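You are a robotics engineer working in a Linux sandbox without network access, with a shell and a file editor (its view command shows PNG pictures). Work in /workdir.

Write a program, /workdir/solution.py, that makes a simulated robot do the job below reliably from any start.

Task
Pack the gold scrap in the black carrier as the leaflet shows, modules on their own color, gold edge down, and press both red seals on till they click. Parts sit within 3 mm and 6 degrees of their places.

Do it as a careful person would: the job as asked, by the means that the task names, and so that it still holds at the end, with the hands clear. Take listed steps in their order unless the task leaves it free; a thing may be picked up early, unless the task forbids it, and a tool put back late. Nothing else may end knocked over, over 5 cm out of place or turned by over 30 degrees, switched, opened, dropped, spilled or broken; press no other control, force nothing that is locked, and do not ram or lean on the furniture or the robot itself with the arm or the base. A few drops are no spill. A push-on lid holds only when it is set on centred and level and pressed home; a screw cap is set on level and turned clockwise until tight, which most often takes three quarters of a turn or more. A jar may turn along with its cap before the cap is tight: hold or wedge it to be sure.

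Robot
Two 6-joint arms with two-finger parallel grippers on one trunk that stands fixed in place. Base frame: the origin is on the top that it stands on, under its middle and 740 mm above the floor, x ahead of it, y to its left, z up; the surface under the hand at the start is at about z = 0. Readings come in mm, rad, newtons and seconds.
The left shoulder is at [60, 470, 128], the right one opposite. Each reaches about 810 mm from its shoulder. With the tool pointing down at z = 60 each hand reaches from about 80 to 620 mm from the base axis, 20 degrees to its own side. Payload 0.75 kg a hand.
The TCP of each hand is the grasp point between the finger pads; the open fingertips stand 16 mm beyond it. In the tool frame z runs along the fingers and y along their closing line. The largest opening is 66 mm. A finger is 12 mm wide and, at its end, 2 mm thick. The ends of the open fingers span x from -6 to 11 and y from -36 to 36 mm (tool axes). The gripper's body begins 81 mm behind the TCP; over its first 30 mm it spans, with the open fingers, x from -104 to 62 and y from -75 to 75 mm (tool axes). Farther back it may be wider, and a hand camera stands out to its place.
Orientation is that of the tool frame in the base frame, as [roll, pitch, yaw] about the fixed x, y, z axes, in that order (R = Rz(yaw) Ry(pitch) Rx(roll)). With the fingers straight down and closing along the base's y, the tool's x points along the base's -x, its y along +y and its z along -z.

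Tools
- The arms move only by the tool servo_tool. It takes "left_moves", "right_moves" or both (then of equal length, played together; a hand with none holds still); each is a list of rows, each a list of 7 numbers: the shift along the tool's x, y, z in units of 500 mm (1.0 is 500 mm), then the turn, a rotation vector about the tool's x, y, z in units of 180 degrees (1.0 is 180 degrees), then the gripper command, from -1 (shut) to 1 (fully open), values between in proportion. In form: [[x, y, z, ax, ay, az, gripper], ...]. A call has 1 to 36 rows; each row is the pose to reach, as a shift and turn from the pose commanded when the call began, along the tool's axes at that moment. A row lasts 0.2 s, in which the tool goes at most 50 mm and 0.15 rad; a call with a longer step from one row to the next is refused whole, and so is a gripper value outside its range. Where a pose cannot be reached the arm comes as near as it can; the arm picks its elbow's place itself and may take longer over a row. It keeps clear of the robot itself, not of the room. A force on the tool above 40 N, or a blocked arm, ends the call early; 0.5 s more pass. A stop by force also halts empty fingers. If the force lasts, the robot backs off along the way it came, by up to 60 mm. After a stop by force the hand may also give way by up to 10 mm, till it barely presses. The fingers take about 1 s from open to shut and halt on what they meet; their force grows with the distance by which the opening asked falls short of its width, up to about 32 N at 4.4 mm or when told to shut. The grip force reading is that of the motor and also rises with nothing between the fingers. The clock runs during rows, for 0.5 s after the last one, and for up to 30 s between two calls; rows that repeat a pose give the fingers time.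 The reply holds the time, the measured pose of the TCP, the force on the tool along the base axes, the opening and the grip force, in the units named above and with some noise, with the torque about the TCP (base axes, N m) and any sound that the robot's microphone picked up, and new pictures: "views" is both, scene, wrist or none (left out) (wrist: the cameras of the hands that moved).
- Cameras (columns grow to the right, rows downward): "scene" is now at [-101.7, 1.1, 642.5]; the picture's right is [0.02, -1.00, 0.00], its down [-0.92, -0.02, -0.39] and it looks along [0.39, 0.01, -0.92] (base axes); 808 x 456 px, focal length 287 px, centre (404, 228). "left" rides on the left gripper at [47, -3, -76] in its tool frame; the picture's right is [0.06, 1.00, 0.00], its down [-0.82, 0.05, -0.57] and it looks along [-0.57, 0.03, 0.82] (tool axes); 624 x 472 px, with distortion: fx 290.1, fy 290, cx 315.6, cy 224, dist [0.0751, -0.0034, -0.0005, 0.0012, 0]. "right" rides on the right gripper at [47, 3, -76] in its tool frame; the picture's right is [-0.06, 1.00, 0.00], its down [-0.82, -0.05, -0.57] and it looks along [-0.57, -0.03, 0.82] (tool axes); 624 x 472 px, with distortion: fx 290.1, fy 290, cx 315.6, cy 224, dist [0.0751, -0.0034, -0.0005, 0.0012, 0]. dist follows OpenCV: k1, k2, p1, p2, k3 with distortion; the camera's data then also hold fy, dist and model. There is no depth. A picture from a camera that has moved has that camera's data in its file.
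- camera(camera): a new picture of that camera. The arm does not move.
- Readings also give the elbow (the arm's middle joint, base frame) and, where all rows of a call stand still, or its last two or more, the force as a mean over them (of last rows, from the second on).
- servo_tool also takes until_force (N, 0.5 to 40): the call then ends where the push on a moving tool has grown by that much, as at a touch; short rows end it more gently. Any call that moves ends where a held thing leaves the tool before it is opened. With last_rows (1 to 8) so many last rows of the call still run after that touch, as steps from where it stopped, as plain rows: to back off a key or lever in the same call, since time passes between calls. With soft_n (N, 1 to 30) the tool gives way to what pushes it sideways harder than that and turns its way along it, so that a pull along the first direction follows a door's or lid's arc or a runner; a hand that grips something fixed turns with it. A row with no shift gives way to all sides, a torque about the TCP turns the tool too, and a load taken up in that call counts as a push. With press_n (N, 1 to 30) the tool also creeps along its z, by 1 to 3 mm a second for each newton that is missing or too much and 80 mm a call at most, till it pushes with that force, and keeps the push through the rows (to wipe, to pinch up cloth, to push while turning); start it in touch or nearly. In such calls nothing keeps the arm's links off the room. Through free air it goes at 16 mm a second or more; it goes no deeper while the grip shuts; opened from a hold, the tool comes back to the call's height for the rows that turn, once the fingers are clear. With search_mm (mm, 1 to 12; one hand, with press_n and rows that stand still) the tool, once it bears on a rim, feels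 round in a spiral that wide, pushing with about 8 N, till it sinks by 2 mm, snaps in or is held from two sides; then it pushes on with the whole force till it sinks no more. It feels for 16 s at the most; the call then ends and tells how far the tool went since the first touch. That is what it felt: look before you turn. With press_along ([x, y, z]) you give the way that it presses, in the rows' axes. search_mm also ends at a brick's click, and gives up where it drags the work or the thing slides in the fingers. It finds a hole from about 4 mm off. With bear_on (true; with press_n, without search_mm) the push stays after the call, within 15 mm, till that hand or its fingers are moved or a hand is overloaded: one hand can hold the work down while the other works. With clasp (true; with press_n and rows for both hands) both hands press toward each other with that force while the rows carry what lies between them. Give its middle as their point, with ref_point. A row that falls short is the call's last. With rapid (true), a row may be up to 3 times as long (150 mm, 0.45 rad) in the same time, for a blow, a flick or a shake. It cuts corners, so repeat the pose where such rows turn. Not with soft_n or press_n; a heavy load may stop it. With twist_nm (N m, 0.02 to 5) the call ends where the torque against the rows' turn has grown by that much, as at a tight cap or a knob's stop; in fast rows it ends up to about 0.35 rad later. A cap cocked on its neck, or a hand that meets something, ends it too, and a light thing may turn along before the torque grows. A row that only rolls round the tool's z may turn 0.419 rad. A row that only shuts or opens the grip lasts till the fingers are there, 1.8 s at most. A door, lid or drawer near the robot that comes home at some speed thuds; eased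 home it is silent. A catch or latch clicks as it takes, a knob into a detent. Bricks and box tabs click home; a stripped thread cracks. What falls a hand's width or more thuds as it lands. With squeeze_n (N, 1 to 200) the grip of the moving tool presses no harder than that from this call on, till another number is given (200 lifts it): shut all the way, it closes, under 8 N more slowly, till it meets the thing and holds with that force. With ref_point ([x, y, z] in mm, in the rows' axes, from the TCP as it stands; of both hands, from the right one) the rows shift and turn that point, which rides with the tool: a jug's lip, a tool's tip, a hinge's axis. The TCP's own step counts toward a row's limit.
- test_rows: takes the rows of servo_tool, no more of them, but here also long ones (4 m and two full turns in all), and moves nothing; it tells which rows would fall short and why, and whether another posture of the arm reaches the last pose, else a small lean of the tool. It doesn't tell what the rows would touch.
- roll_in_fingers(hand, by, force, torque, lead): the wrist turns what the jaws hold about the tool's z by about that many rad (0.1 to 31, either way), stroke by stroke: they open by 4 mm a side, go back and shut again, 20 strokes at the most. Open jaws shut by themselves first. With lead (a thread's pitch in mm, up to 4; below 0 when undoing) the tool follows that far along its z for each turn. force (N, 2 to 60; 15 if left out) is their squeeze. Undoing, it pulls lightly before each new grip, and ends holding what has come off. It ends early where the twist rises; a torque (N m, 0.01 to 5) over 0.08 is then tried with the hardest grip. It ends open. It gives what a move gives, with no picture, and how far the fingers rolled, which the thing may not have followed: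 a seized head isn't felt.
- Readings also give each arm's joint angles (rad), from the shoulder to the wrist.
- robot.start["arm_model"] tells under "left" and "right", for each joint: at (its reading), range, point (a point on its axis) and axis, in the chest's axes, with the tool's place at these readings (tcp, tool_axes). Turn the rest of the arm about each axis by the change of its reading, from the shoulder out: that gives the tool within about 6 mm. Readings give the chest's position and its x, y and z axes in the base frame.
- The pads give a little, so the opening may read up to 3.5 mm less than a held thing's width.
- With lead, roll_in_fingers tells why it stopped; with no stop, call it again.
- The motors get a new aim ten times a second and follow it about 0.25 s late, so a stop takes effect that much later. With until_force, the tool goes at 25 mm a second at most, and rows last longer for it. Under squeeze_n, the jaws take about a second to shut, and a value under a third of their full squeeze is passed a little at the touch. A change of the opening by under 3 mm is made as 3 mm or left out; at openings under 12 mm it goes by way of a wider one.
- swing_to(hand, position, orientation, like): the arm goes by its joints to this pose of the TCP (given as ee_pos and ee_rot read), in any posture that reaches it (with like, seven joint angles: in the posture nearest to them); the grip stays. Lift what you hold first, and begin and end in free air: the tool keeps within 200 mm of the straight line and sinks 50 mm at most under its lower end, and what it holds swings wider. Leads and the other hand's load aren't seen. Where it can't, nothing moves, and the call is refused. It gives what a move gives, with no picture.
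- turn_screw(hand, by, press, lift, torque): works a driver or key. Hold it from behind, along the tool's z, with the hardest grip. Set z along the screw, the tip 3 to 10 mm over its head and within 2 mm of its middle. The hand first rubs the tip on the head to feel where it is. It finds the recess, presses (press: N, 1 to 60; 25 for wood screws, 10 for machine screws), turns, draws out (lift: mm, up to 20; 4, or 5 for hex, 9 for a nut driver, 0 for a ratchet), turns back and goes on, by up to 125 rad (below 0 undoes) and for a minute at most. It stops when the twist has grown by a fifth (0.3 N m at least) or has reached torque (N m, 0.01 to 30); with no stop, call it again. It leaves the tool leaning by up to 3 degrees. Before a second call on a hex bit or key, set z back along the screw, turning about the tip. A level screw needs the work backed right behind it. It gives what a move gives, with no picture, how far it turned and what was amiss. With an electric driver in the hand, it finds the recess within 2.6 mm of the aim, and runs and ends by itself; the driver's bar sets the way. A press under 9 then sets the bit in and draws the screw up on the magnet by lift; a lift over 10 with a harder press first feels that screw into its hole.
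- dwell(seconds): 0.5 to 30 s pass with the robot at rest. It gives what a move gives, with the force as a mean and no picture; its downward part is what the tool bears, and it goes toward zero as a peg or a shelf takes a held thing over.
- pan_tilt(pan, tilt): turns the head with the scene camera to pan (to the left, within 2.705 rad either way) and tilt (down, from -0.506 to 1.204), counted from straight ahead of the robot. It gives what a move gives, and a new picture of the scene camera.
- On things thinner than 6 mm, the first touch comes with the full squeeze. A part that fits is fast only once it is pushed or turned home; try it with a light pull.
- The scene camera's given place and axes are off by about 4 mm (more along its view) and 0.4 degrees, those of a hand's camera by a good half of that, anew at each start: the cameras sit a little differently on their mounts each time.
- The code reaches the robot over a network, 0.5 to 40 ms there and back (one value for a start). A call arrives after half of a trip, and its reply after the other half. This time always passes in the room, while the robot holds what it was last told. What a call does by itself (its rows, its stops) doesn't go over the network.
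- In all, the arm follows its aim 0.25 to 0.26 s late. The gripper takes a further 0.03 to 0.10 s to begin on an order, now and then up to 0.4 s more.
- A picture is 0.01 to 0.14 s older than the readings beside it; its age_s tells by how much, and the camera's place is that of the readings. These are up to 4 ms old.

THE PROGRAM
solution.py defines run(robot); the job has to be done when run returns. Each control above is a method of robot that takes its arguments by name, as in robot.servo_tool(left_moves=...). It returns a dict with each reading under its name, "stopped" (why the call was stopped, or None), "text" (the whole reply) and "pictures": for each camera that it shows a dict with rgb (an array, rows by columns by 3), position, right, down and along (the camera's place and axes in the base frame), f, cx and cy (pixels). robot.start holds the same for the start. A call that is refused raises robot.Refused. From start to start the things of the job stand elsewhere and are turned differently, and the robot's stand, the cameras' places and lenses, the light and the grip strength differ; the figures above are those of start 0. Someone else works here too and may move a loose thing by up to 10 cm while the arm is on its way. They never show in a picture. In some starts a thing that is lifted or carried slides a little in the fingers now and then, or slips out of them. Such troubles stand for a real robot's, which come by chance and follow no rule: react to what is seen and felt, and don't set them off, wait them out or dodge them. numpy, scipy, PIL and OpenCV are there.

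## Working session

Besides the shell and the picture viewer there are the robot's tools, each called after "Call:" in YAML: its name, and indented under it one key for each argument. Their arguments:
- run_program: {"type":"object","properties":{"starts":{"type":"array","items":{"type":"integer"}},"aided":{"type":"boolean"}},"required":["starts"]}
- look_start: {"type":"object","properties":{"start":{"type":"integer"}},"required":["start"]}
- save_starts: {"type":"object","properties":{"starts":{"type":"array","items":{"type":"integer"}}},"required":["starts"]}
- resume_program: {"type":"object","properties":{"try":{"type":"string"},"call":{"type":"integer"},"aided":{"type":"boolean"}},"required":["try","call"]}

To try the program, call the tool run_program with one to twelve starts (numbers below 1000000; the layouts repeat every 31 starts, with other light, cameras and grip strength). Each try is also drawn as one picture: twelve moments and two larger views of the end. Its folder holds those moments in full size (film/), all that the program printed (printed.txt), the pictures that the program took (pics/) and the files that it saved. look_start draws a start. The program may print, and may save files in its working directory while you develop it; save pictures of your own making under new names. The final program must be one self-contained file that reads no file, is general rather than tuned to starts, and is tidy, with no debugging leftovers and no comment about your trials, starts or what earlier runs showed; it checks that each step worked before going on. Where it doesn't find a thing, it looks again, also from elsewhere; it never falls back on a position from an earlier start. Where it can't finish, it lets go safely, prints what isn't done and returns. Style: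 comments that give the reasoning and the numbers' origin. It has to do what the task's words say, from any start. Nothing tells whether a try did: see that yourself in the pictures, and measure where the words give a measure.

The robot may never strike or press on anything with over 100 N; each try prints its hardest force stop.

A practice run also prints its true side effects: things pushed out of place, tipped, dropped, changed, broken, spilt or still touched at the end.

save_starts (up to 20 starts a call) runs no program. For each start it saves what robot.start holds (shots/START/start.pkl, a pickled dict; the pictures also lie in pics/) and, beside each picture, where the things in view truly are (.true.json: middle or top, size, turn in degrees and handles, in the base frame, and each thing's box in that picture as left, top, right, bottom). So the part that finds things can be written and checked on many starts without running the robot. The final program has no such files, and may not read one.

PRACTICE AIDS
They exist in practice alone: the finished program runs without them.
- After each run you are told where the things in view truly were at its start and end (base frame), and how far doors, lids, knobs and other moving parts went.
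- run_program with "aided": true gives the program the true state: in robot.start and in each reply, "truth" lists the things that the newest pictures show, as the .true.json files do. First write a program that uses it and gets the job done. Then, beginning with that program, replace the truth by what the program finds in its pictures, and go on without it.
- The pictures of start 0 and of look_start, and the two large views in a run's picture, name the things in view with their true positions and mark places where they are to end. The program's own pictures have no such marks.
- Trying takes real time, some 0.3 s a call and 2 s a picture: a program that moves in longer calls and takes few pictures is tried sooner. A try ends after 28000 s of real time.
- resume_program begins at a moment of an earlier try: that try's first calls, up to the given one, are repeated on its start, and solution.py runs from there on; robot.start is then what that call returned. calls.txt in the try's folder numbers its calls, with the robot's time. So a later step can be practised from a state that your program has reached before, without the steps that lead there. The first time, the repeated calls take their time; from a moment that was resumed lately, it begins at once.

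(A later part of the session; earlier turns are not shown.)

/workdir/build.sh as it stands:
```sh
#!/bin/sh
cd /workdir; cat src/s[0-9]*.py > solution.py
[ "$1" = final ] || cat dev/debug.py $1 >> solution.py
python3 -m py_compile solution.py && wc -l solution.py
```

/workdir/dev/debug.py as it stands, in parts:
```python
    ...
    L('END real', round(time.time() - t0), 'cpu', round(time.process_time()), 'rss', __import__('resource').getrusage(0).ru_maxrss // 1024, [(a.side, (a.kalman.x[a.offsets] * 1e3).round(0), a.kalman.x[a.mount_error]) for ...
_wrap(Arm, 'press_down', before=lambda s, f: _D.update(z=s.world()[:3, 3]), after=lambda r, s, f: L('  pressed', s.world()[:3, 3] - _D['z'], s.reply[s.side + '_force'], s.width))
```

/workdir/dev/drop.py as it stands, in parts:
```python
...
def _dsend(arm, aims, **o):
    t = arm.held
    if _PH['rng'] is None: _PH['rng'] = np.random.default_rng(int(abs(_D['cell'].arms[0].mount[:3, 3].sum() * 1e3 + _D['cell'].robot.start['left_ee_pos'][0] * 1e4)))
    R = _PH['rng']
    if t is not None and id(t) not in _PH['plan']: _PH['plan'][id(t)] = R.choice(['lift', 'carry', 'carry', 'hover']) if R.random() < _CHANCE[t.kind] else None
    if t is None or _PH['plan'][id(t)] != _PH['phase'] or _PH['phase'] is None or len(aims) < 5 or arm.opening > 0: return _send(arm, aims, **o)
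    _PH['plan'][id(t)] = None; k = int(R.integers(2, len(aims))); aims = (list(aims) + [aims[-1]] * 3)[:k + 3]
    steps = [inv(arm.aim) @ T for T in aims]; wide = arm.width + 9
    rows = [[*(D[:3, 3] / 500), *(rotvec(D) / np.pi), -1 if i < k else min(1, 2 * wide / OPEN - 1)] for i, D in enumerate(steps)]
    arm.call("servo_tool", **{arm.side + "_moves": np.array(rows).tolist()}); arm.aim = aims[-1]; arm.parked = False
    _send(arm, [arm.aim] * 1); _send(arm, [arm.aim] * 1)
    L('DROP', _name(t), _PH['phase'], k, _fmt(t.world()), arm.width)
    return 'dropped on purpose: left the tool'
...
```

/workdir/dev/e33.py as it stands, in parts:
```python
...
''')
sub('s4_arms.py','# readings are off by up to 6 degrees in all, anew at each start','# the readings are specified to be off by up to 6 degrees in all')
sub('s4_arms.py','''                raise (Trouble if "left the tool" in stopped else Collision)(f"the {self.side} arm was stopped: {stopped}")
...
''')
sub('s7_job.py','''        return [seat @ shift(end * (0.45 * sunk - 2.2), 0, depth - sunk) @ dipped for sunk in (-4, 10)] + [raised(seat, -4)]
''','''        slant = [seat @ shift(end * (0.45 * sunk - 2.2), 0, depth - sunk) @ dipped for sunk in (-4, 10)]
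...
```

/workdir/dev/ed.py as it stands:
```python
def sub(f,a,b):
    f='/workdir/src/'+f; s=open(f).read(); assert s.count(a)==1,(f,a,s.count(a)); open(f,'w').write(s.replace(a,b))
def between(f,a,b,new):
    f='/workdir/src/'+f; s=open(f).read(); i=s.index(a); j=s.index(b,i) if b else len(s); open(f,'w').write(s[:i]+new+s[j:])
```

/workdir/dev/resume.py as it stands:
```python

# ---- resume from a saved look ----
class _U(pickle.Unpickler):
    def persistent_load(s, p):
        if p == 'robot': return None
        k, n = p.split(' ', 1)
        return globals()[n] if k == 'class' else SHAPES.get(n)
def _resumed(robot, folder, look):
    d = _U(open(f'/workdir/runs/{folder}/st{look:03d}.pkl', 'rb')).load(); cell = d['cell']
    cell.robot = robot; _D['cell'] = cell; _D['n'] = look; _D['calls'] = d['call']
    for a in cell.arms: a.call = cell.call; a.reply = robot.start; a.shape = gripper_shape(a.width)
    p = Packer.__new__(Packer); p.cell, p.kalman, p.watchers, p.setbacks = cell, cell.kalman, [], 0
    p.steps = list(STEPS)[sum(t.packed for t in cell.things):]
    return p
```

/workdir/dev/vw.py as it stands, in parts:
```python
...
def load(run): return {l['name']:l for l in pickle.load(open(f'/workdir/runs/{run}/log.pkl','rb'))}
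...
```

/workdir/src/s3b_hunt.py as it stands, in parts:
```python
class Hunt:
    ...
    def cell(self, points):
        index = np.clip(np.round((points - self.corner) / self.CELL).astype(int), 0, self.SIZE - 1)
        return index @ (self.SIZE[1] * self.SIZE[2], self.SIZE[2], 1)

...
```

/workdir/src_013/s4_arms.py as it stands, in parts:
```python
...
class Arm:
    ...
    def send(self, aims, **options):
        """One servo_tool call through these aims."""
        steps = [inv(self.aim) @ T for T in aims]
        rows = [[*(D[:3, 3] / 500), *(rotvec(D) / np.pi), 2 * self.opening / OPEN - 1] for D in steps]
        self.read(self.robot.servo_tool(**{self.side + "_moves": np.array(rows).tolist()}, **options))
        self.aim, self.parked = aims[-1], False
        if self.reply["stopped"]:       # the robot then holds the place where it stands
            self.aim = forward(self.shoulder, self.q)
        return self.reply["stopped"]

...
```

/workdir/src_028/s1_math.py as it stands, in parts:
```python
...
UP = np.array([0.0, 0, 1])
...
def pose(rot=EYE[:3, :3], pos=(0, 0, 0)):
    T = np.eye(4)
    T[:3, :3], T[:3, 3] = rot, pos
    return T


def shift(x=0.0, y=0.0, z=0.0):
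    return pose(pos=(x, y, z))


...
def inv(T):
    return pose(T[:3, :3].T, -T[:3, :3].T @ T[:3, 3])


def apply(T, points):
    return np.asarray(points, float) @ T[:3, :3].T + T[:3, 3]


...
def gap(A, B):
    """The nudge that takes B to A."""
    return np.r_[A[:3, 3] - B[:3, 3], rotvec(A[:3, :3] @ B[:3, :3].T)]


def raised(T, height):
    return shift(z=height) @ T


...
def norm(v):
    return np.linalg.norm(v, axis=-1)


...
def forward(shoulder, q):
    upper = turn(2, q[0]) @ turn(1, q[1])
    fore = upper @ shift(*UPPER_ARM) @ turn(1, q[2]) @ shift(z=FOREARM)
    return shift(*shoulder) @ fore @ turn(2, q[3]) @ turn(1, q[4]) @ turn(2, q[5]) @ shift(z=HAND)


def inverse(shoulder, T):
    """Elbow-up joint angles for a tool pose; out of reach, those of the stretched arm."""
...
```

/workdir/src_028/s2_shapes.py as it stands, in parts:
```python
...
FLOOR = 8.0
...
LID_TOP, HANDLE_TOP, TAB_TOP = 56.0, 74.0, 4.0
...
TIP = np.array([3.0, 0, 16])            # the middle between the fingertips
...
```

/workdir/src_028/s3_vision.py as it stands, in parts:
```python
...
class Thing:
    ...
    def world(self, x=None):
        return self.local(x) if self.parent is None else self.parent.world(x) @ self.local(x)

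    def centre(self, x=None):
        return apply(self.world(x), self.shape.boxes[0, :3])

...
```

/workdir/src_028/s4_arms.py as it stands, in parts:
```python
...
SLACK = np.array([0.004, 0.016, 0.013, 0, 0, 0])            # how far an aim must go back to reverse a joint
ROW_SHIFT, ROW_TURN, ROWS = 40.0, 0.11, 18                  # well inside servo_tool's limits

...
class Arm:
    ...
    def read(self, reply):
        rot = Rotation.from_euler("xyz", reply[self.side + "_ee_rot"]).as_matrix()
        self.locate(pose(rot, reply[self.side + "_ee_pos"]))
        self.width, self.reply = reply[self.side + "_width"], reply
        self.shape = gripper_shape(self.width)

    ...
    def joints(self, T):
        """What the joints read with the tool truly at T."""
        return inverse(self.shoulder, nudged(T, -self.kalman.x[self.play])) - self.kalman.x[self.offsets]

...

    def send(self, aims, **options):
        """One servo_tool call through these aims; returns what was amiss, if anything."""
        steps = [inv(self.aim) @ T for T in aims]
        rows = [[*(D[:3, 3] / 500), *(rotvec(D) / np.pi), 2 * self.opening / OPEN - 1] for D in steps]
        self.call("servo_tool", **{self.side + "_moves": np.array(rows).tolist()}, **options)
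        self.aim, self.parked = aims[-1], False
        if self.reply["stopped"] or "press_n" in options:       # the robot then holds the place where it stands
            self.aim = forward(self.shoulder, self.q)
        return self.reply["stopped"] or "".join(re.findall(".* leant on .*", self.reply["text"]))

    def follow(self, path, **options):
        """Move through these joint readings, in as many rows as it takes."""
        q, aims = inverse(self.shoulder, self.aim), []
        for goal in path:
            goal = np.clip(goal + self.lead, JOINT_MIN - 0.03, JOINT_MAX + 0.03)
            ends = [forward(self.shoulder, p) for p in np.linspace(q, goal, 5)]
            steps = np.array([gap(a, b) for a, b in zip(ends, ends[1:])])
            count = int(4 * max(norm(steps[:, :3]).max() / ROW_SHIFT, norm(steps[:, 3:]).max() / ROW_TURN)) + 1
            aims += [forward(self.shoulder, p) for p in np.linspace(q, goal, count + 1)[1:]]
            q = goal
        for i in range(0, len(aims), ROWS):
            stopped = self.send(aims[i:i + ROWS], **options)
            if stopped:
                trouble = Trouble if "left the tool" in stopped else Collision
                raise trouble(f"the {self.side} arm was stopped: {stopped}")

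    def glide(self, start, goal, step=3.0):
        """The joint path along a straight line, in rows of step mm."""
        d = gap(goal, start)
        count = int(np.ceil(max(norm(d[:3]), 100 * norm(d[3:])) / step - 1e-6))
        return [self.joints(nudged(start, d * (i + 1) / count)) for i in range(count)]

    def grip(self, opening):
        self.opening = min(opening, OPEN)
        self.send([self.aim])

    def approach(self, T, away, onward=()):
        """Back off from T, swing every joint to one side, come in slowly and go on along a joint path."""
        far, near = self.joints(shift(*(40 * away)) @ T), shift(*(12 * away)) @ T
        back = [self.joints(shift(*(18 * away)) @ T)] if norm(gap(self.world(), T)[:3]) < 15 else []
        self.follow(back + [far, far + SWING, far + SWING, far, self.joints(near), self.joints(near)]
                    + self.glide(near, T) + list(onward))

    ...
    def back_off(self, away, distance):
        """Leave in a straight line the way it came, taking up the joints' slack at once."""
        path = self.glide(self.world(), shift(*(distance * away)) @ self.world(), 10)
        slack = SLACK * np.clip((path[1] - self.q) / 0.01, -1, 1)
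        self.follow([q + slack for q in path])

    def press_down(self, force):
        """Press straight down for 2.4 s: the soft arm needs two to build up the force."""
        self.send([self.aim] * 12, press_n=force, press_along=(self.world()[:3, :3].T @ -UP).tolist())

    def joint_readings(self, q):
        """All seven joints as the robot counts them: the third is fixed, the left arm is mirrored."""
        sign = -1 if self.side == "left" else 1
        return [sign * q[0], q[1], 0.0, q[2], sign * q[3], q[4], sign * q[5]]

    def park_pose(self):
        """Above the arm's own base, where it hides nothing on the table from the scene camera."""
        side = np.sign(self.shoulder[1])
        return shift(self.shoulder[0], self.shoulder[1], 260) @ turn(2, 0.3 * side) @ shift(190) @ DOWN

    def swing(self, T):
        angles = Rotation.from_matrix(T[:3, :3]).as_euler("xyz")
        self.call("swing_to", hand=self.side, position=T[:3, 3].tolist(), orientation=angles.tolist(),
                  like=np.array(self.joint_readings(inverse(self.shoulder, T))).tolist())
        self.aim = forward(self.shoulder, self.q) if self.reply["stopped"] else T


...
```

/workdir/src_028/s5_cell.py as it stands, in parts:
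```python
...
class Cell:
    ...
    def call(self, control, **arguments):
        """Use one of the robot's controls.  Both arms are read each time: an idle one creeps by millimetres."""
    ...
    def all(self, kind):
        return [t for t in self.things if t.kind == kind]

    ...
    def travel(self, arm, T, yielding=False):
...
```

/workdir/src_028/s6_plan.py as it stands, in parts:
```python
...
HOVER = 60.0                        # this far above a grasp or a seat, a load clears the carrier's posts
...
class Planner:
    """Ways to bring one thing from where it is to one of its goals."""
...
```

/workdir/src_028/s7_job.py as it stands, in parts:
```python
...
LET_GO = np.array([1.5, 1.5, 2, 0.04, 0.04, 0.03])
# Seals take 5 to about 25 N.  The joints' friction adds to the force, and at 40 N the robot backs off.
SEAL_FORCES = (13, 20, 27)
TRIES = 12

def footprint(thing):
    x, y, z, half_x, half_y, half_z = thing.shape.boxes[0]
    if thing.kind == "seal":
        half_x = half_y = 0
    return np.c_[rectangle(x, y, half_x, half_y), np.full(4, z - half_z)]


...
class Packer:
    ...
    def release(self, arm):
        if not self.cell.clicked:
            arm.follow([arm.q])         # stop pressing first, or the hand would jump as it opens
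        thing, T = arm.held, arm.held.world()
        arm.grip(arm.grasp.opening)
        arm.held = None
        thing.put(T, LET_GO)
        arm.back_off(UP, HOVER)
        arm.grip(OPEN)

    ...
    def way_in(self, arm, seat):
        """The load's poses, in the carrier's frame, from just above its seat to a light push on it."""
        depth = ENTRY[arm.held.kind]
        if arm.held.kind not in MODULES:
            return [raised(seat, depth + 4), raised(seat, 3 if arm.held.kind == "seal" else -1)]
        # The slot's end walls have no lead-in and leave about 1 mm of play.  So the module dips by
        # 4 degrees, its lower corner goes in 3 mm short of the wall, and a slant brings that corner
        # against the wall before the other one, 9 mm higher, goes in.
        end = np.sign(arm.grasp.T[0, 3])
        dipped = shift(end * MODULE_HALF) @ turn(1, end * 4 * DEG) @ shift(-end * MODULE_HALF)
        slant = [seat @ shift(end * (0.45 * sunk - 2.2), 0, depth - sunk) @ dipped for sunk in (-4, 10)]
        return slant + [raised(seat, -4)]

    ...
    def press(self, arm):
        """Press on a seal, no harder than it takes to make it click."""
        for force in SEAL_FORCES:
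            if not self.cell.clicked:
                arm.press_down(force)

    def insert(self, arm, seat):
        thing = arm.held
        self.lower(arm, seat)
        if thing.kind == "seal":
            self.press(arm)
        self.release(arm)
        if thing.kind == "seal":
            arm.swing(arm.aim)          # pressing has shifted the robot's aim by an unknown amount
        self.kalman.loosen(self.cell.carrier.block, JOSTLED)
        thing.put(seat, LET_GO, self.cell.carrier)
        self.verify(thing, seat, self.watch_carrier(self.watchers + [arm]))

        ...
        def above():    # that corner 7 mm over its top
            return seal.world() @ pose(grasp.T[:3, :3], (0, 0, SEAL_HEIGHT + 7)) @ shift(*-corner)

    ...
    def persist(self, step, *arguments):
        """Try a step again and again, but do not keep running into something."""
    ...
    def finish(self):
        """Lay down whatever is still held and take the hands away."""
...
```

```bash
cd /workdir && grep "#517   look" runs/028_start107/log.txt; grep "#607   look" runs/028_start105/log.txt; cat > dev/exp.py <<'E'
def _run(robot):
    p = _resumed(robot, '024_start68', 186); cell = p.cell
    seal = next(t for t in cell.all('seal') if t.parent is cell.carrier)
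    _, arm, grasp = min(Planner(cell, seal).holds, key=lambda hold: hold[0])
    # press on the lid's top, with friction holding the tips
    T = cell.carrier.world() @ shift(-100, 0, FLOOR + LID_TOP) @ pose((inv(cell.carrier.world()) @ seal.world() @ grasp.T)[:3, :3]) @ shift(*-TIP)
    cell.travel(arm, raised(T, 45)); arm.grip(0); arm.approach(raised(T, 5), UP); arm.follow(arm.glide(raised(T, 5), T))
    q = arm.joints(T); data = []; rnd = np.random.default_rng(0)
    for k in range(30):
        d = np.array([0, 1, 1, 0, 0, 0]) * rnd.uniform(0.012, 0.024) + rnd.uniform(-1, 1, 6) * [0.004, 0.003, 0.003, 0.02, 0.02, 0.01]
        arm.follow([q + d] * 3); r = cell.call('dwell', seconds=1.0)
        J = np.array([gap(forward(arm.shoulder, arm.q + e), forward(arm.shoulder, arm.q)) for e in np.eye(6) * 1e-5]) * 1e5
        data.append(np.r_[inverse(arm.shoulder, arm.aim) - arm.q, J @ np.r_[r['left_force'], np.multiply(r['left_moment'], 1e3)]])
    np.save('k.npy', data)
    arm.follow([arm.q]); arm.back_off(UP, HOVER)
E
./build.sh "dev/resume.py dev/exp.py"
```

```text
 863.8 #517   look 177 left
 976.3 #607   look 236 right
2356 solution.py
```

Call:
resume_program:
  try: "024_start68"
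  call: 579

```text
start 68: the program ran to its end; ended at 1126 s after 66 calls; force stops 0; side effects: none; picture: runs/029_start68/film.png
truly, at the start (base frame, mm): shipping carrier middle [183.0, 189.0, 26.0], turned -15.0 degrees; memory module middle [235.0, -81.0, 23.0], turned -90.0 degrees; memory module middle [235.0, -159.0, 23.0], turned -90.0 degrees; memory module middle [235.0, -107.0, 23.0], turned -90.0 degrees; memory module middle [235.0, -185.0, 23.0], turned -90.0 degrees; memory module middle [235.0, -55.0, 23.0], turned -90.0 degrees; memory module middle [235.0, -133.0, 23.0], turned -90.0 degrees; large ceramic chip middle [380.0, -18.0, 20.0], turned -96.0 degrees; large ceramic chip middle [380.0, -165.0, 20.0], turned -90.0 degrees; small ceramic chip middle [371.0, -99.0, 20.0], turned -86.0 degrees; small ceramic chip middle [380.0, -230.0, 20.0], turned -90.0 degrees; keeper bar middle [404.0, 274.0, 8.0], turned -97.0 degrees; carrier lid middle [298.0, 570.0, 37.0], turned 97.0 degrees; press seal middle [393.0, 164.0, 9.0], turned 89.0 degrees; press seal middle [551.0, -114.0, 9.0], turned -55.0 degrees; dead circuit board middle [600.0, -390.0, 8.0], turned -85.0 degrees
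truly, at the end (base frame, mm): shipping carrier middle [181.0, 181.0, 26.0], turned -14.0 degrees; memory module middle [84.0, 205.0, 23.0], turned -14.0 degrees; memory module middle [123.0, 195.0, 23.0], turned -14.0 degrees; memory module middle [103.0, 200.0, 23.0], turned -14.0 degrees; memory module middle [181.0, 181.0, 23.0], turned -14.0 degrees; memory module middle [143.0, 190.0, 23.0], turned 166.0 degrees; memory module middle [162.0, 186.0, 23.0], turned -14.0 degrees; large ceramic chip middle [219.0, 133.0, 18.0], turned 166.0 degrees; large ceramic chip middle [237.0, 206.0, 18.0], turned -14.0 degrees; small ceramic chip middle [268.0, 120.0, 18.0], turned 166.0 degrees; small ceramic chip middle [286.0, 194.0, 18.0], turned -104.0 degrees; keeper bar middle [133.0, 192.0, 46.0], turned -14.0 degrees; carrier lid middle [181.0, 181.0, 45.0], turned 166.0 degrees; press seal middle [33.0, 217.0, 23.0], turned 60.0 degrees; press seal middle [551.0, -114.0, 9.0], turned -55.0 degrees
```

```bash
cd /workdir && python3 - <<'E'
import numpy as np
d=np.load('runs/029_start68/k.npy')
for i in range(6):
    a,b=np.polyfit(d[:,i],d[:,6+i],1); print(i,round(a/1e3,1),round(b),'res',round(np.std(d[:,6+i]-a*d[:,i]-b)),'range',(d[:,i].min()*1e3).round(1),(d[:,i].max()*1e3).round(1))
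E
```

```text
0 -61.6 -3 res 251 range -4.6 10.2
1 -223.4 -1945 res 708 range 9.6 23.3
2 -226.8 -2282 res 531 range 7.0 21.3
3 -38.1 132 res 152 range -17.7 5.7
4 -70.4 -63 res 175 range -19.5 19.0
5 -3.8 9 res 46 range -13.6 11.3
```

```bash
cd /workdir/dev && cat > e34.py <<'E'
from ed import *
sub('s4_arms.py','''ROW_SHIFT, ROW_TURN, ROWS''','''STIFFNESS = 1e3 * np.repeat([225, 65], 3)                   # N mm per rad: torque read against a joint's lag
ROW_SHIFT, ROW_TURN, ROWS''')
sub('s4_arms.py','def send(self, aims, **options):','def send(self, aims):')
sub('s4_arms.py','np.array(rows).tolist()}, **options)','np.array(rows).tolist()})')
sub('s4_arms.py','''        if self.reply["stopped"] or "press_n" in options:       # the robot then holds the place where it stands
''','''        if self.reply["stopped"]:       # the robot then holds the place where it stands
''')
sub('s4_arms.py','def follow(self, path, **options):','def follow(self, path):')
sub('s4_arms.py','self.send(aims[i:i + ROWS], **options)','self.send(aims[i:i + ROWS])')
between('s4_arms.py','    def press_down(self, force):','    def joint_readings','''    def press_down(self, force):
        """Push straight down, with about this force, on what the hand touches.

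        With an aim that simply lay lower, the soft arm would also push outward by a third of the force.
        So each joint is led by just the torque that the force puts on it.
        """
        def height(q):
            return apply(forward(self.shoulder, q), TIP)[2]

        levers = np.array([height(self.q + d) - height(self.q) for d in 1e-4 * np.eye(6)]) / 1e-4
        self.follow([self.q - force * levers / STIFFNESS] * 3)

''')
sub('s7_job.py','SEAL_FORCES = (13, 20, 27)','SEAL_FORCES = (8, 12, 16, 20, 25, 30)')
sub('s7_job.py','''        if not self.cell.clicked:
            arm.follow([arm.q])         # stop pressing first, or the hand would jump as it opens
''','''        arm.press_down(0)               # stop pressing first, or the hand would jump as it opens
''')
sub('s7_job.py','''            return [raised(seat, depth + 4), raised(seat, 3 if arm.held.kind == "seal" else -1)]
''','''            halt = [3] * (arm.held.kind == "seal")      # a seal that has missed its stud bears no push
            return [raised(seat, height) for height in [depth + 4] + halt + [-1]]
''')
sub('s7_job.py','''        if thing.kind == "seal":
            arm.swing(arm.aim)          # pressing has shifted the robot's aim by an unknown amount
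''','')
sub('s7_job.py','''        self.press(arm)
        if not self.cell.clicked:
            arm.press_down(30)          # the most that the robot offers
        arm.follow([arm.q])
        arm.back_off(UP, HOVER)
        arm.swing(arm.aim)
''','''        arm.follow(arm.glide(above(), raised(above(), -9)))
        self.press(arm)
        arm.press_down(0)
        arm.back_off(UP, HOVER)
''')
E
python3 e34.py; cd ..; cat >> dev/resume.py <<'E'
def _carry_on(p):
    cell = p.cell
    while p.steps:
        kind, seat = p.steps[0]
        goal = (cell.carrier.world() @ seat)[:3, 3]
        thing = min((t for t in cell.all(kind) if not t.packed), key=lambda t: (t.lost, norm(t.centre() - goal)))
        cell.clicked = False
        p.persist(p.pack, thing, seat)
        p.steps.pop(0)
    p.finish()
E
cat > dev/exp.py <<'E'
def _run(robot):
    _carry_on(_resumed(robot, *open('/workdir/dev/exp.txt').read().split()[:1], int(open('/workdir/dev/exp.txt').read().split()[1])))
E
echo "028_start107 177" > dev/exp.txt; sed -i "s/L('  pressed', s.world/f and L('  pressed', s.world/" dev/debug.py; ./build.sh "dev/resume.py dev/exp.py"
```

```text
2358 solution.py
```

Call:
resume_program:
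  try: "028_start107"
  call: 517
  aided: true

```text
start 107: the program ran to its end; ended at 953 s after 51 calls; force stops 0; side effects: none; picture: runs/030_start107/film.png
truly, at the start (base frame, mm): shipping carrier middle [274.0, 46.0, 26.0], turned -88.0 degrees; memory module middle [285.0, -181.0, 23.0], turned -90.0 degrees; memory module middle [285.0, -259.0, 23.0], turned -90.0 degrees; memory module middle [285.0, -207.0, 23.0], turned -90.0 degrees; memory module middle [285.0, -285.0, 23.0], turned -90.0 degrees; memory module middle [285.0, -155.0, 23.0], turned -90.0 degrees; memory module middle [285.0, -233.0, 23.0], turned -90.0 degrees; large ceramic chip middle [423.0, -119.0, 20.0], turned -90.0 degrees; large ceramic chip middle [430.0, -265.0, 20.0], turned -90.0 degrees; small ceramic chip middle [431.0, -205.0, 20.0], turned -95.0 degrees; small ceramic chip middle [430.0, -330.0, 20.0], turned -90.0 degrees; keeper bar middle [422.0, 136.0, 8.0], turned -108.0 degrees; carrier lid middle [296.0, 419.0, 37.0], turned -98.0 degrees; press seal middle [481.0, -59.0, 9.0], turned 84.0 degrees; press seal middle [462.0, -8.0, 9.0], turned 154.0 degrees; packing leaflet middle [627.0, 57.0, 133.0], turned -90.0 degrees
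truly, at the end (base frame, mm): shipping carrier middle [276.0, 46.0, 26.0], turned -88.0 degrees; memory module middle [273.0, 146.0, 23.0], turned -88.0 degrees; memory module middle [274.0, 105.0, 23.0], turned 92.0 degrees; memory module middle [274.0, 126.0, 23.0], turned -89.0 degrees; memory module middle [276.0, 46.0, 23.0], turned 92.0 degrees; memory module middle [274.0, 86.0, 23.0], turned -89.0 degrees; memory module middle [275.0, 65.0, 23.0], turned -88.0 degrees; large ceramic chip middle [239.0, -3.0, 18.0], turned -179.0 degrees; large ceramic chip middle [315.0, -2.0, 18.0], turned -178.0 degrees; small ceramic chip middle [240.0, -55.0, 18.0], turned 2.0 degrees; small ceramic chip middle [317.0, -53.0, 18.0], turned -178.0 degrees; keeper bar middle [275.0, 95.0, 46.0], turned -88.0 degrees; carrier lid middle [275.0, 46.0, 45.0], turned 92.0 degrees; press seal middle [280.0, -106.0, 22.0], turned 155.0 degrees; press seal middle [272.0, 198.0, 22.0], turned 139.0 degrees
```

```bash
cd /workdir && grep -E "pressed|TROUBLE|!!|PACK|press_home|release|insert|misfit|Error" runs/030_start107/log.txt | cut -c1-150; echo "028_start105 236" > dev/exp.txt
```

```text
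   0.0 #517 PACK seal0 [-152.     0.    13.2] yaw 0.0 tilt 0.0
   0.0 #517   misfit [0. 0. 0.] z [0. 0. 0. 0.] 
 870.8 #521   misfit [ 0.  -0.4  1.4] z [1.4 1.4 1.4 1.4] 
 870.8 #521 press_home seal0
 882.6 #528   pressed [ 0.68  0.38 -0.7 ] [0.6, 0.1, 13.7] 0.0
 883.7 #529    !! servo_tool None ['heard: snap']
 883.7 #529   pressed [-0.2  0.3 -0.6] [0.0, 1.7, 20.5] 0.0
 886.6 #531 PACK seal1 [152.    0.   13.2] yaw 0.0 tilt 0.0
 906.7 #542 insert right [152.    0.   13.2] yaw 157.5 tilt 0.0
 935.0 #556   misfit [ 0.6 -0.5  3.8] z [3.8 3.8 3.8 3.8] F [-1.1, 1.3, 1.8] w 16.6 aim-q [-0.8  0.3 -1. ]
 936.2 #558   misfit [ 0.7 -0.2  0.6] z [0.6 0.6 0.6 0.6] F [-0.3, 0.5, 4.4] w 16.6 aim-q [-0.6  0.2 -1.4]
 937.6 #559    !! servo_tool None ['heard: snap']
 937.6 #559   pressed [-1.45  0.76 -1.53] [0.1, 1.8, 10.5] 16.6
 937.6 #559 release right
 942.8 #564   misfit [-0.4 -1.   2.4] z [2.4 2.4 2.4 2.4] 
```

Call:
resume_program:
  try: "028_start105"
  call: 607
  aided: true

```text
start 105: the program ran to its end; ended at 1113 s after 70 calls; force stops 0; side effects: none; picture: runs/031_start105/film.png
truly, at the start (base frame, mm): shipping carrier middle [236.0, -30.0, 26.0], turned 76.0 degrees; memory module middle [285.0, -281.0, 23.0], turned -90.0 degrees; memory module middle [285.0, -359.0, 23.0], turned -90.0 degrees; memory module middle [285.0, -307.0, 23.0], turned -90.0 degrees; memory module middle [285.0, -385.0, 23.0], turned -90.0 degrees; memory module middle [285.0, -255.0, 23.0], turned -90.0 degrees; memory module middle [285.0, -333.0, 23.0], turned -90.0 degrees; large ceramic chip middle [426.0, -223.0, 20.0], turned -92.0 degrees; large ceramic chip middle [427.0, -356.0, 20.0], turned -87.0 degrees; small ceramic chip middle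 [430.0, -295.0, 20.0], turned -90.0 degrees; small ceramic chip middle [432.0, -418.0, 20.0], turned -91.0 degrees; keeper bar middle [454.0, 143.0, 8.0], turned 109.0 degrees; carrier lid middle [311.0, 350.0, 37.0], turned -96.0 degrees; press seal middle [476.0, -15.0, 9.0], turned 79.0 degrees; press seal middle [591.0, -315.0, 9.0], turned 127.0 degrees; packing leaflet middle [612.0, -35.0, 133.0], turned -91.0 degrees
truly, at the end (base frame, mm): shipping carrier middle [238.0, -30.0, 26.0], turned 76.0 degrees; memory module middle [215.0, -126.0, 23.0], turned 76.0 degrees; memory module middle [224.0, -88.0, 23.0], turned -103.0 degrees; memory module middle [219.0, -107.0, 23.0], turned -103.0 degrees; memory module middle [237.0, -30.0, 23.0], turned 76.0 degrees; memory module middle [228.0, -68.0, 23.0], turned -104.0 degrees; memory module middle [233.0, -49.0, 23.0], turned -103.0 degrees; large ceramic chip middle [285.0, 8.0, 18.0], turned -13.0 degrees; large ceramic chip middle [212.0, 25.0, 18.0], turned -13.0 degrees; small ceramic chip middle [298.0, 57.0, 18.0], turned 76.0 degrees; small ceramic chip middle [225.0, 75.0, 18.0], turned -13.0 degrees; keeper bar middle [226.0, -77.0, 46.0], turned 76.0 degrees; carrier lid middle [237.0, -29.0, 45.0], turned 76.0 degrees; press seal middle [202.0, -177.0, 22.0], turned 122.0 degrees; press seal middle [273.0, 118.0, 22.0], turned -28.0 degrees
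```

```bash
cd /workdir && grep -E "pressed|TROUBLE|!!|PACK|press_home|release|insert|misfit|Error" runs/031_start105/log.txt | cut -c1-150
```

```text
   0.0 #607 PACK seal0 [-152.     0.    13.2] yaw 0.0 tilt 0.0
   0.0 #607   misfit [0. 0. 0.] z [0. 0. 0. 0.] 
 985.6 #612   misfit [-0.  -0.5  1.7] z [1.7 1.7 1.7 1.7] 
 985.6 #612 press_home seal0
1001.2 #620   pressed [ 0.13 -0.02 -0.19] [0.5, -2.1, 15.3] 0.0
1002.3 #621    !! servo_tool None ['heard: snap']
1002.3 #621   pressed [-0.48 -0.71 -0.91] [-0.3, -0.7, 18.5] 0.0
1005.1 #623 PACK seal1 [152.    0.   13.2] yaw 0.0 tilt 0.0
1050.1 #640 release right
1086.8 #658 insert left [152.    0.   13.2] yaw 135.0 tilt 0.0
1099.7 #667   misfit [0.1 0.  3.3] z [3.3 3.3 3.3 3.3] F [-0.1, -0.1, 2.2] w 16.6 aim-q [-0.2 -0.1 -0.5]
1100.9 #669   misfit [ 0.4 -0.6  3. ] z [3. 3. 3. 3.] F [-1.4, 2.4, 8.4] w 16.6 aim-q [-0.1  0.6 -3.9]
1102.3 #670    !! servo_tool None ['heard: snap']
1102.3 #670   pressed [-0.97 -0.34 -1.05] [0.8, 0.4, 12.9] 16.5
1102.3 #670 release left
1107.5 #675   misfit [0.2 0.7 2.4] z [2.4 2.4 2.4 2.4] 
```

```bash
cd /workdir/dev && cat > e35.py <<'E'
from ed import *
sub('s7_job.py','''# Seals take 5 to about 25 N.  The joints' friction adds to the force, and at 40 N the robot backs off.
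SEAL_FORCES = (8, 12, 16, 20, 25, 30)
''','''# Seals take 5 to about 25 N.  The joints' friction adds to the force read, and at 40 N the robot backs off.
SEAL_FORCES, FORCE_LIMIT = range(8, 33, 4), 32
''')
sub('s7_job.py','''            if not self.cell.clicked:
                arm.press_down(force)
''','''            if not self.cell.clicked and norm(arm.reply[arm.side + "_force"]) < FORCE_LIMIT:
                arm.press_down(force)
''')
E
python3 e35.py; cd ..; for s in 100 103; do n=$(grep -n "TROUBLE the seal does not" runs/028_start$s/log.txt | cut -d: -f1); sed -n "$((n-14)),$((n+22))p" runs/028_start$s/log.txt | grep -E "seal|misfit|carrier0" | sed -E 's/ +/ /g' | cut -c1-190; echo; done
```

```text
 818.7 #490 ok seal1 13/19e2.5s0.1 19/21e3.2s2.5 [ 248.2 -130.3 28. ] yaw -82.0 tilt 0.1 nudge [-0.17 0.04 -0.86 0.09 -0.77 0.01] ERR [-3.8 1.7 1.3] true yaw 4.0 tilt 1
 824.5 #493 ok carrier0 19/19e2.1s0.3 19/19e2.1s0.2 [228.5 20. -0. ] yaw 98.0 tilt 0.1 ERR [-3.5 2. -0. ] true yaw 98.0 tilt 0
 824.5 #493 ok seal1 13/19e2.5s0.1 20/21e3.3s2.5 [ 247.4 -129.5 36.1] yaw -82.0 tilt 8.4 nudge [ 2.44 0.34 -8.42 0.2 -9.16 0.04] ERR [-3.8 3.7 8.3] true yaw 4.0 tilt 1
 827.9 #495 ok carrier0 18/18e2.1s0.4 18/18e2.1s0.1 [228.6 20. -0. ] yaw 98.0 tilt 0.1 ERR [-3.5 2. -0. ] true yaw 98.0 tilt 0
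 827.9 #495 ok seal1 18/21e2.6s0.6 17/21e2.5s0.7 [ 249.4 -130.4 28.5] yaw -81.9 tilt 0.4 nudge [ 2.47 0.4 -8.65 0.22 -9.4 0.05] ERR [-3.6 2.6 9.8] true yaw 4.0 tilt 9
 829.7 #497 ok carrier0 13/13e2.1s0.3 13/13e2.1s0.3 [228.6 20. -0. ] yaw 98.0 tilt 0.1 ERR [-3.4 2. -0. ] true yaw 98.0 tilt 0
 829.7 #497 FAIL seal1 6/21e0.5s0.2 9/20e0.6s1.7 [ 250.1 -128. 23.6] yaw -81.9 tilt 0.9 nudge [ 2.47 0.4 -8.65 0.22 -9.4 0.05] ERR [-3. 3.9 8.9] true yaw 3.0 tilt 0
 829.7 #497 misfit [ 0.4 2.5 10.3] z [10.3 10.3 10.3 10.3] F [-2.0, -4.0, 14.6] w 17.0 aim-q [-0.2 -2.5 -7.1]
 831.2 #498 TROUBLE the seal does not go down into its place
 832.7 #499 PACK seal1 [-152. 0. 13.2] yaw 0.0 tilt 0.0
 835.4 #501 ok carrier0 14/14e2.1s0.5 14/14e2.1s0.1 [228.7 19.9 -0. ] yaw 97.9 tilt 0.1 ERR [-3.3 1.9 -0. ] true yaw 98.0 tilt 0
 835.4 #501 ok seal1 6/21e0.5s0.1 9/15e1.2s2.0 [ 251.2 -128.8 68.1] yaw -81.7 tilt 1.1 nudge [ -1.67 0.21 -2.57 0.15 -10.12 0.02] ERR [-3. 2.3 2.4] true yaw 3.0 tilt 0
 838.3 #503 ok carrier0 14/14e2.1s0.5 14/14e2.1s0.1 [228.7 19.8 -0. ] yaw 97.9 tilt 0.1 ERR [-3.3 1.8 -0. ] true yaw 98.0 tilt 0
 838.3 #503 ok seal1 20/22e2.2s1.6 11/13e2.2s0.4 [ 248.6 -128.1 40. ] yaw -81.8 tilt 1.1 nudge [ -2.14 0.12 -2.47 0.22 -11.4 0.04] ERR [-3.5 2. 1.3] true yaw 3.0 tilt 1
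 841.3 #505 ok carrier0 14/14e2.1s0.3 14/14e2.1s0.3 [228.7 19.8 -0. ] yaw 97.9 tilt 0.1 ERR [-3.3 1.8 -0. ] true yaw 98.0 tilt 0
 841.3 #505 ok seal1 20/22e2.4s0.3 11/13e2.2s0.1 [ 248.9 -131. 29.1] yaw -82.1 tilt 0.1 nudge [ -2.23 0.11 -2.39 0.22 -11.57 0.03] ERR [-3.1 2. 1.4] true yaw 3.0 tilt 2
 843.2 #507 ok carrier0 17/17e2.1s0.6 17/17e2.1s0.6 [228.8 19.9 -0. ] yaw 97.9 tilt 0.1 ERR [-3.3 1.9 -0. ] true yaw 98.0 tilt 0
 843.2 #507 ok seal1 22/22e2.9s0.5 13/13e2.8s0.3 [ 249.6 -131.1 16.8] yaw -82.2 tilt 0.2 nudge [ -2.35 0.1 -2.37 0.22 -11.82 0.03] ERR [-3.5 1.9 1.1] true yaw 3.0 tilt 2
 843.2 #507 misfit [-0.2 -0.5 3.6] z [3.6 3.6 3.6 3.6] F [0.0, 1.1, 1.3] w 17.0 aim-q [ 0. 0.3 -0.3]

 870.8 #497 ok seal0 15/19e2.6s0.8 14/16e2.7s1.1 [ 288.4 -135.1 72.1] yaw 42.7 tilt 0.2 nudge [-1.68 -0.1 1. 0.07 2.34 0.01] ERR [ 1.4 -0.2 -0.6] true yaw 31.0 tilt 2
 873.6 #499 ok carrier0 17/17e2.1s0.7 17/17e2.1s0.4 [290. 18. 0.1] yaw -91.9 tilt 0.1 ERR [ 1. -0. 0.1] true yaw -92.0 tilt 0
 873.6 #499 ok seal0 15/19e2.5s0.2 24/27e1.3s2.2 [ 285.3 -132.9 37.2] yaw 43.1 tilt 0.4 nudge [-1.68 -0.1 0.98 0.11 2.46 0.01] ERR [ 1.4 0. -1.5] true yaw 31.0 tilt 2
 879.3 #502 ok carrier0 14/14e2.1s0.1 14/14e2.1s0.0 [290. 18. 0.1] yaw -91.9 tilt 0.1 ERR [ 1. -0. 0.1] true yaw -92.0 tilt 0
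 879.3 #502 ok seal0 14/19e2.5s0.3 24/27e1.3s2.3 [ 285.7 -133.3 28.2] yaw 43.0 tilt 0.6 nudge [-1.73 -0.09 0.94 0.12 2.21 0.01] ERR [ 1.7 -0.2 -1.5] true yaw 31.0 tilt 3
 881.1 #504 FAIL carrier0 9/9e2.1s0.3 9/9e2.1s0.2 [290.1 18.1 0.1] yaw -92.0 tilt 0.1 ERR [1.1 0.1 0.1] true yaw -92.0 tilt 0
 881.1 #504 ok seal0 13/19e1.7s1.6 13/16e2.7s1.3 [ 285.2 -133.1 20.8] yaw 42.8 tilt 8.0 nudge [-0.79 -0.06 -3.87 0.14 -5.72 0.01] ERR [1.2 1.1 3. ] true yaw 31.0 tilt 4
 881.1 #504 misfit [0.3 0.8 7.8] z [7.8 7.8 7.8 7.8] F [-0.7, 0.2, 0.7] w 16.8 aim-q [-0.2 -0.7 0. ]
 882.5 #505 TROUBLE the seal does not go down into its place
 884.0 #506 PACK seal0 [152. 0. 13.2] yaw 0.0 tilt 0.0
 886.3 #508 ok carrier0 19/19e2.1s0.6 19/19e2.1s0.4 [290. 18. 0.1] yaw -92.0 tilt 0.1 ERR [ 1. -0.1 0.1] true yaw -92.0 tilt 0
 886.3 #508 ok seal0 17/21e2.5s0.6 24/27e1.2s0.7 [ 283.5 -135.3 69.6] yaw 43.2 tilt 0.6 nudge [-0.71 -0.06 -3.78 0.2 -5.12 0.02] ERR [1.6 0.7 3.9] true yaw 31.0 tilt 4
 889.2 #510 FAIL carrier0 11/11e1.4s0.2 11/11e1.4s0.2 [290. 18. 0.1] yaw -92.0 tilt 0.1 ERR [ 1.1 -0.1 0.1] true yaw -92.0 tilt 0
 889.2 #510 ok seal0 18/21e2.6s0.3 25/27e1.5s0.8 [ 287.7 -129.1 41.5] yaw 43.1 tilt 0.4 nudge [-0.65 -0.06 -4.01 0.26 -5.38 0.04] ERR [1.7 0.9 3.8] true yaw 31.0 tilt 4
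 894.9 #513 ok carrier0 12/12e1.4s0.3 12/12e1.4s0.1 [290. 18. 0.1] yaw -92.0 tilt 0.1 ERR [ 1. -0. 0.1] true yaw -92.0 tilt 0
 894.9 #513 ok seal0 18/21e2.7s0.2 22/23e1.4s1.1 [ 285.3 -133.1 28.5] yaw 43.1 tilt 0.1 nudge [-0.65 -0.06 -4.04 0.31 -5.46 0.06] ERR [1.3 0.9 3.8] true yaw 31.0 tilt 4
 896.8 #515 FAIL carrier0 10/10e1.4s0.8 10/10e1.4s0.9 [290.1 18. 0.1] yaw -92.0 tilt 0.1 ERR [ 1.1 -0.1 0.1] true yaw -92.0 tilt 0
 896.8 #515 ok seal0 13/22e1.2s3.6 21/27e0.7s0.6 [ 285.4 -133. 18.6] yaw 43.0 tilt 0.9 nudge [-1.4 -0.04 -4.39 0.31 -6.73 0.06] ERR [1.4 1.1 3.9] true yaw 30.0 tilt 1
 896.8 #515 misfit [0.6 1. 5.5] z [5.5 5.5 5.5 5.5] F [-1.1, -2.4, 8.4] w 16.8 aim-q [-0.6 -1.7 -2.8]
```

```bash
cd /workdir && cat build.sh && ./build.sh && wc -l solution.py src/*.py && awk 'length>120{print FILENAME": "FNR}' src/*.py; ls dev; diff -r src src_028 | head -250
```

```text
#!/bin/sh
cd /workdir; cat src/s[0-9]*.py > solution.py
[ "$1" = final ] || cat dev/debug.py $1 >> solution.py
python3 -m py_compile solution.py && wc -l solution.py
2332 solution.py
  2332 solution.py
   137 src/s1_math.py
   281 src/s2_shapes.py
   383 src/s3_vision.py
   170 src/s3b_hunt.py
   227 src/s4_arms.py
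   360 src/s5_cell.py
   202 src/s6_plan.py
   470 src/s7_job.py
  4562 total
base.py
c19.pkl
c22.pkl
c23.pkl
car.pkl
car1.py
car2.py
car3.py
col.py
debug.py
drop.py
e1.py
e10.py
e11.py
e12.py
e13.py
e14.py
e15.py
e16.py
e17.py
e18.py
e19.py
e2.py
e20.py
e21.py
e22.py
e23.py
e24.py
e25.py
e26.py
e27.py
e28.py
e29.py
e3.py
e30.py
e31.py
e32.py
e33.py
e34.py
e35.py
e4.py
e5.py
e6.py
e7.py
e8.py
e9.py
ed.py
exp.py
exp.txt
fing.py
fit0.py
fr.py
fr2.py
fr3.py
fr4.py
fr5.py
geo.py
geo2.py
geo3.py
h1.py
h2.py
idx.py
k1.py
kin.py
leaf.py
lg.sh
lib.py
lib_old.py
m2.py
m3.py
m4.py
mounts.pkl
ov.py
r77.py
resume.py
seals.py
t.py
t1.py
t10.py
t11.py
t12.py
t13.py
t14.py
t15.py
t16.py
t17.py
t18.py
t19.py
t1b.py
t1c.py
t2.py
t20.py
t21.py
t22.py
t23.py
t24.py
t25.py
t26.py
t27.py
t28.py
t29.py
t3.py
t30.py
t4.py
t5.py
t6.py
t7.py
t8.py
t9.py
tr.py
vw.py
z1.py
zc.py
diff -r src/s4_arms.py src_028/s4_arms.py
12d11
< STIFFNESS = 1e3 * np.repeat([225, 65], 3)                   # N mm per rad: torque read against a joint's lag
119c118
<     def send(self, aims):
---
>     def send(self, aims, **options):
123c122
<         self.call("servo_tool", **{self.side + "_moves": np.array(rows).tolist()})
---
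>         self.call("servo_tool", **{self.side + "_moves": np.array(rows).tolist()}, **options)
125c124
<         if self.reply["stopped"]:       # the robot then holds the place where it stands
---
>         if self.reply["stopped"] or "press_n" in options:       # the robot then holds the place where it stands
129c128
<     def follow(self, path):
---
>     def follow(self, path, **options):
140c139
<             stopped = self.send(aims[i:i + ROWS])
---
>             stopped = self.send(aims[i:i + ROWS], **options)
173,182c172,173
<         """Push straight down, with about this force, on what the hand touches.
< 
<         With an aim that simply lay lower, the soft arm would also push outward by a third of the force.
<         So each joint is led by just the torque that the force puts on it.
<         """
<         def height(q):
<             return apply(forward(self.shoulder, q), TIP)[2]
< 
<         levers = np.array([height(self.q + d) - height(self.q) for d in 1e-4 * np.eye(6)]) / 1e-4
<         self.follow([self.q - force * levers / STIFFNESS] * 3)
---
>         """Press straight down for 2.4 s: the soft arm needs two to build up the force."""
>         self.send([self.aim] * 12, press_n=force, press_along=(self.world()[:3, :3].T @ -UP).tolist())
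diff -r src/s7_job.py src_028/s7_job.py
23,24c23,24
< # Seals take 5 to about 25 N.  The joints' friction adds to the force read, and at 40 N the robot backs off.
< SEAL_FORCES, FORCE_LIMIT = range(8, 33, 4), 32
---
> # Seals take 5 to about 25 N.  The joints' friction adds to the force, and at 40 N the robot backs off.
> SEAL_FORCES = (13, 20, 27)
137c137,138
<         arm.press_down(0)               # stop pressing first, or the hand would jump as it opens
---
>         if not self.cell.clicked:
>             arm.follow([arm.q])         # stop pressing first, or the hand would jump as it opens
226,227c227
<             halt = [3] * (arm.held.kind == "seal")      # a seal that has missed its stud bears no push
<             return [raised(seat, height) for height in [depth + 4] + halt + [-1]]
---
>             return [raised(seat, depth + 4), raised(seat, 3 if arm.held.kind == "seal" else -1)]
280c280
<             if not self.cell.clicked and norm(arm.reply[arm.side + "_force"]) < FORCE_LIMIT:
---
>             if not self.cell.clicked:
288a289,290
>         if thing.kind == "seal":
>             arm.swing(arm.aim)          # pressing has shifted the robot's aim by an unknown amount
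311d312
<         arm.follow(arm.glide(above(), raised(above(), -9)))
313c314,316
<         arm.press_down(0)
---
>         if not self.cell.clicked:
>             arm.press_down(30)          # the most that the robot offers
>         arm.follow([arm.q])
314a318
>         arm.swing(arm.aim)
```

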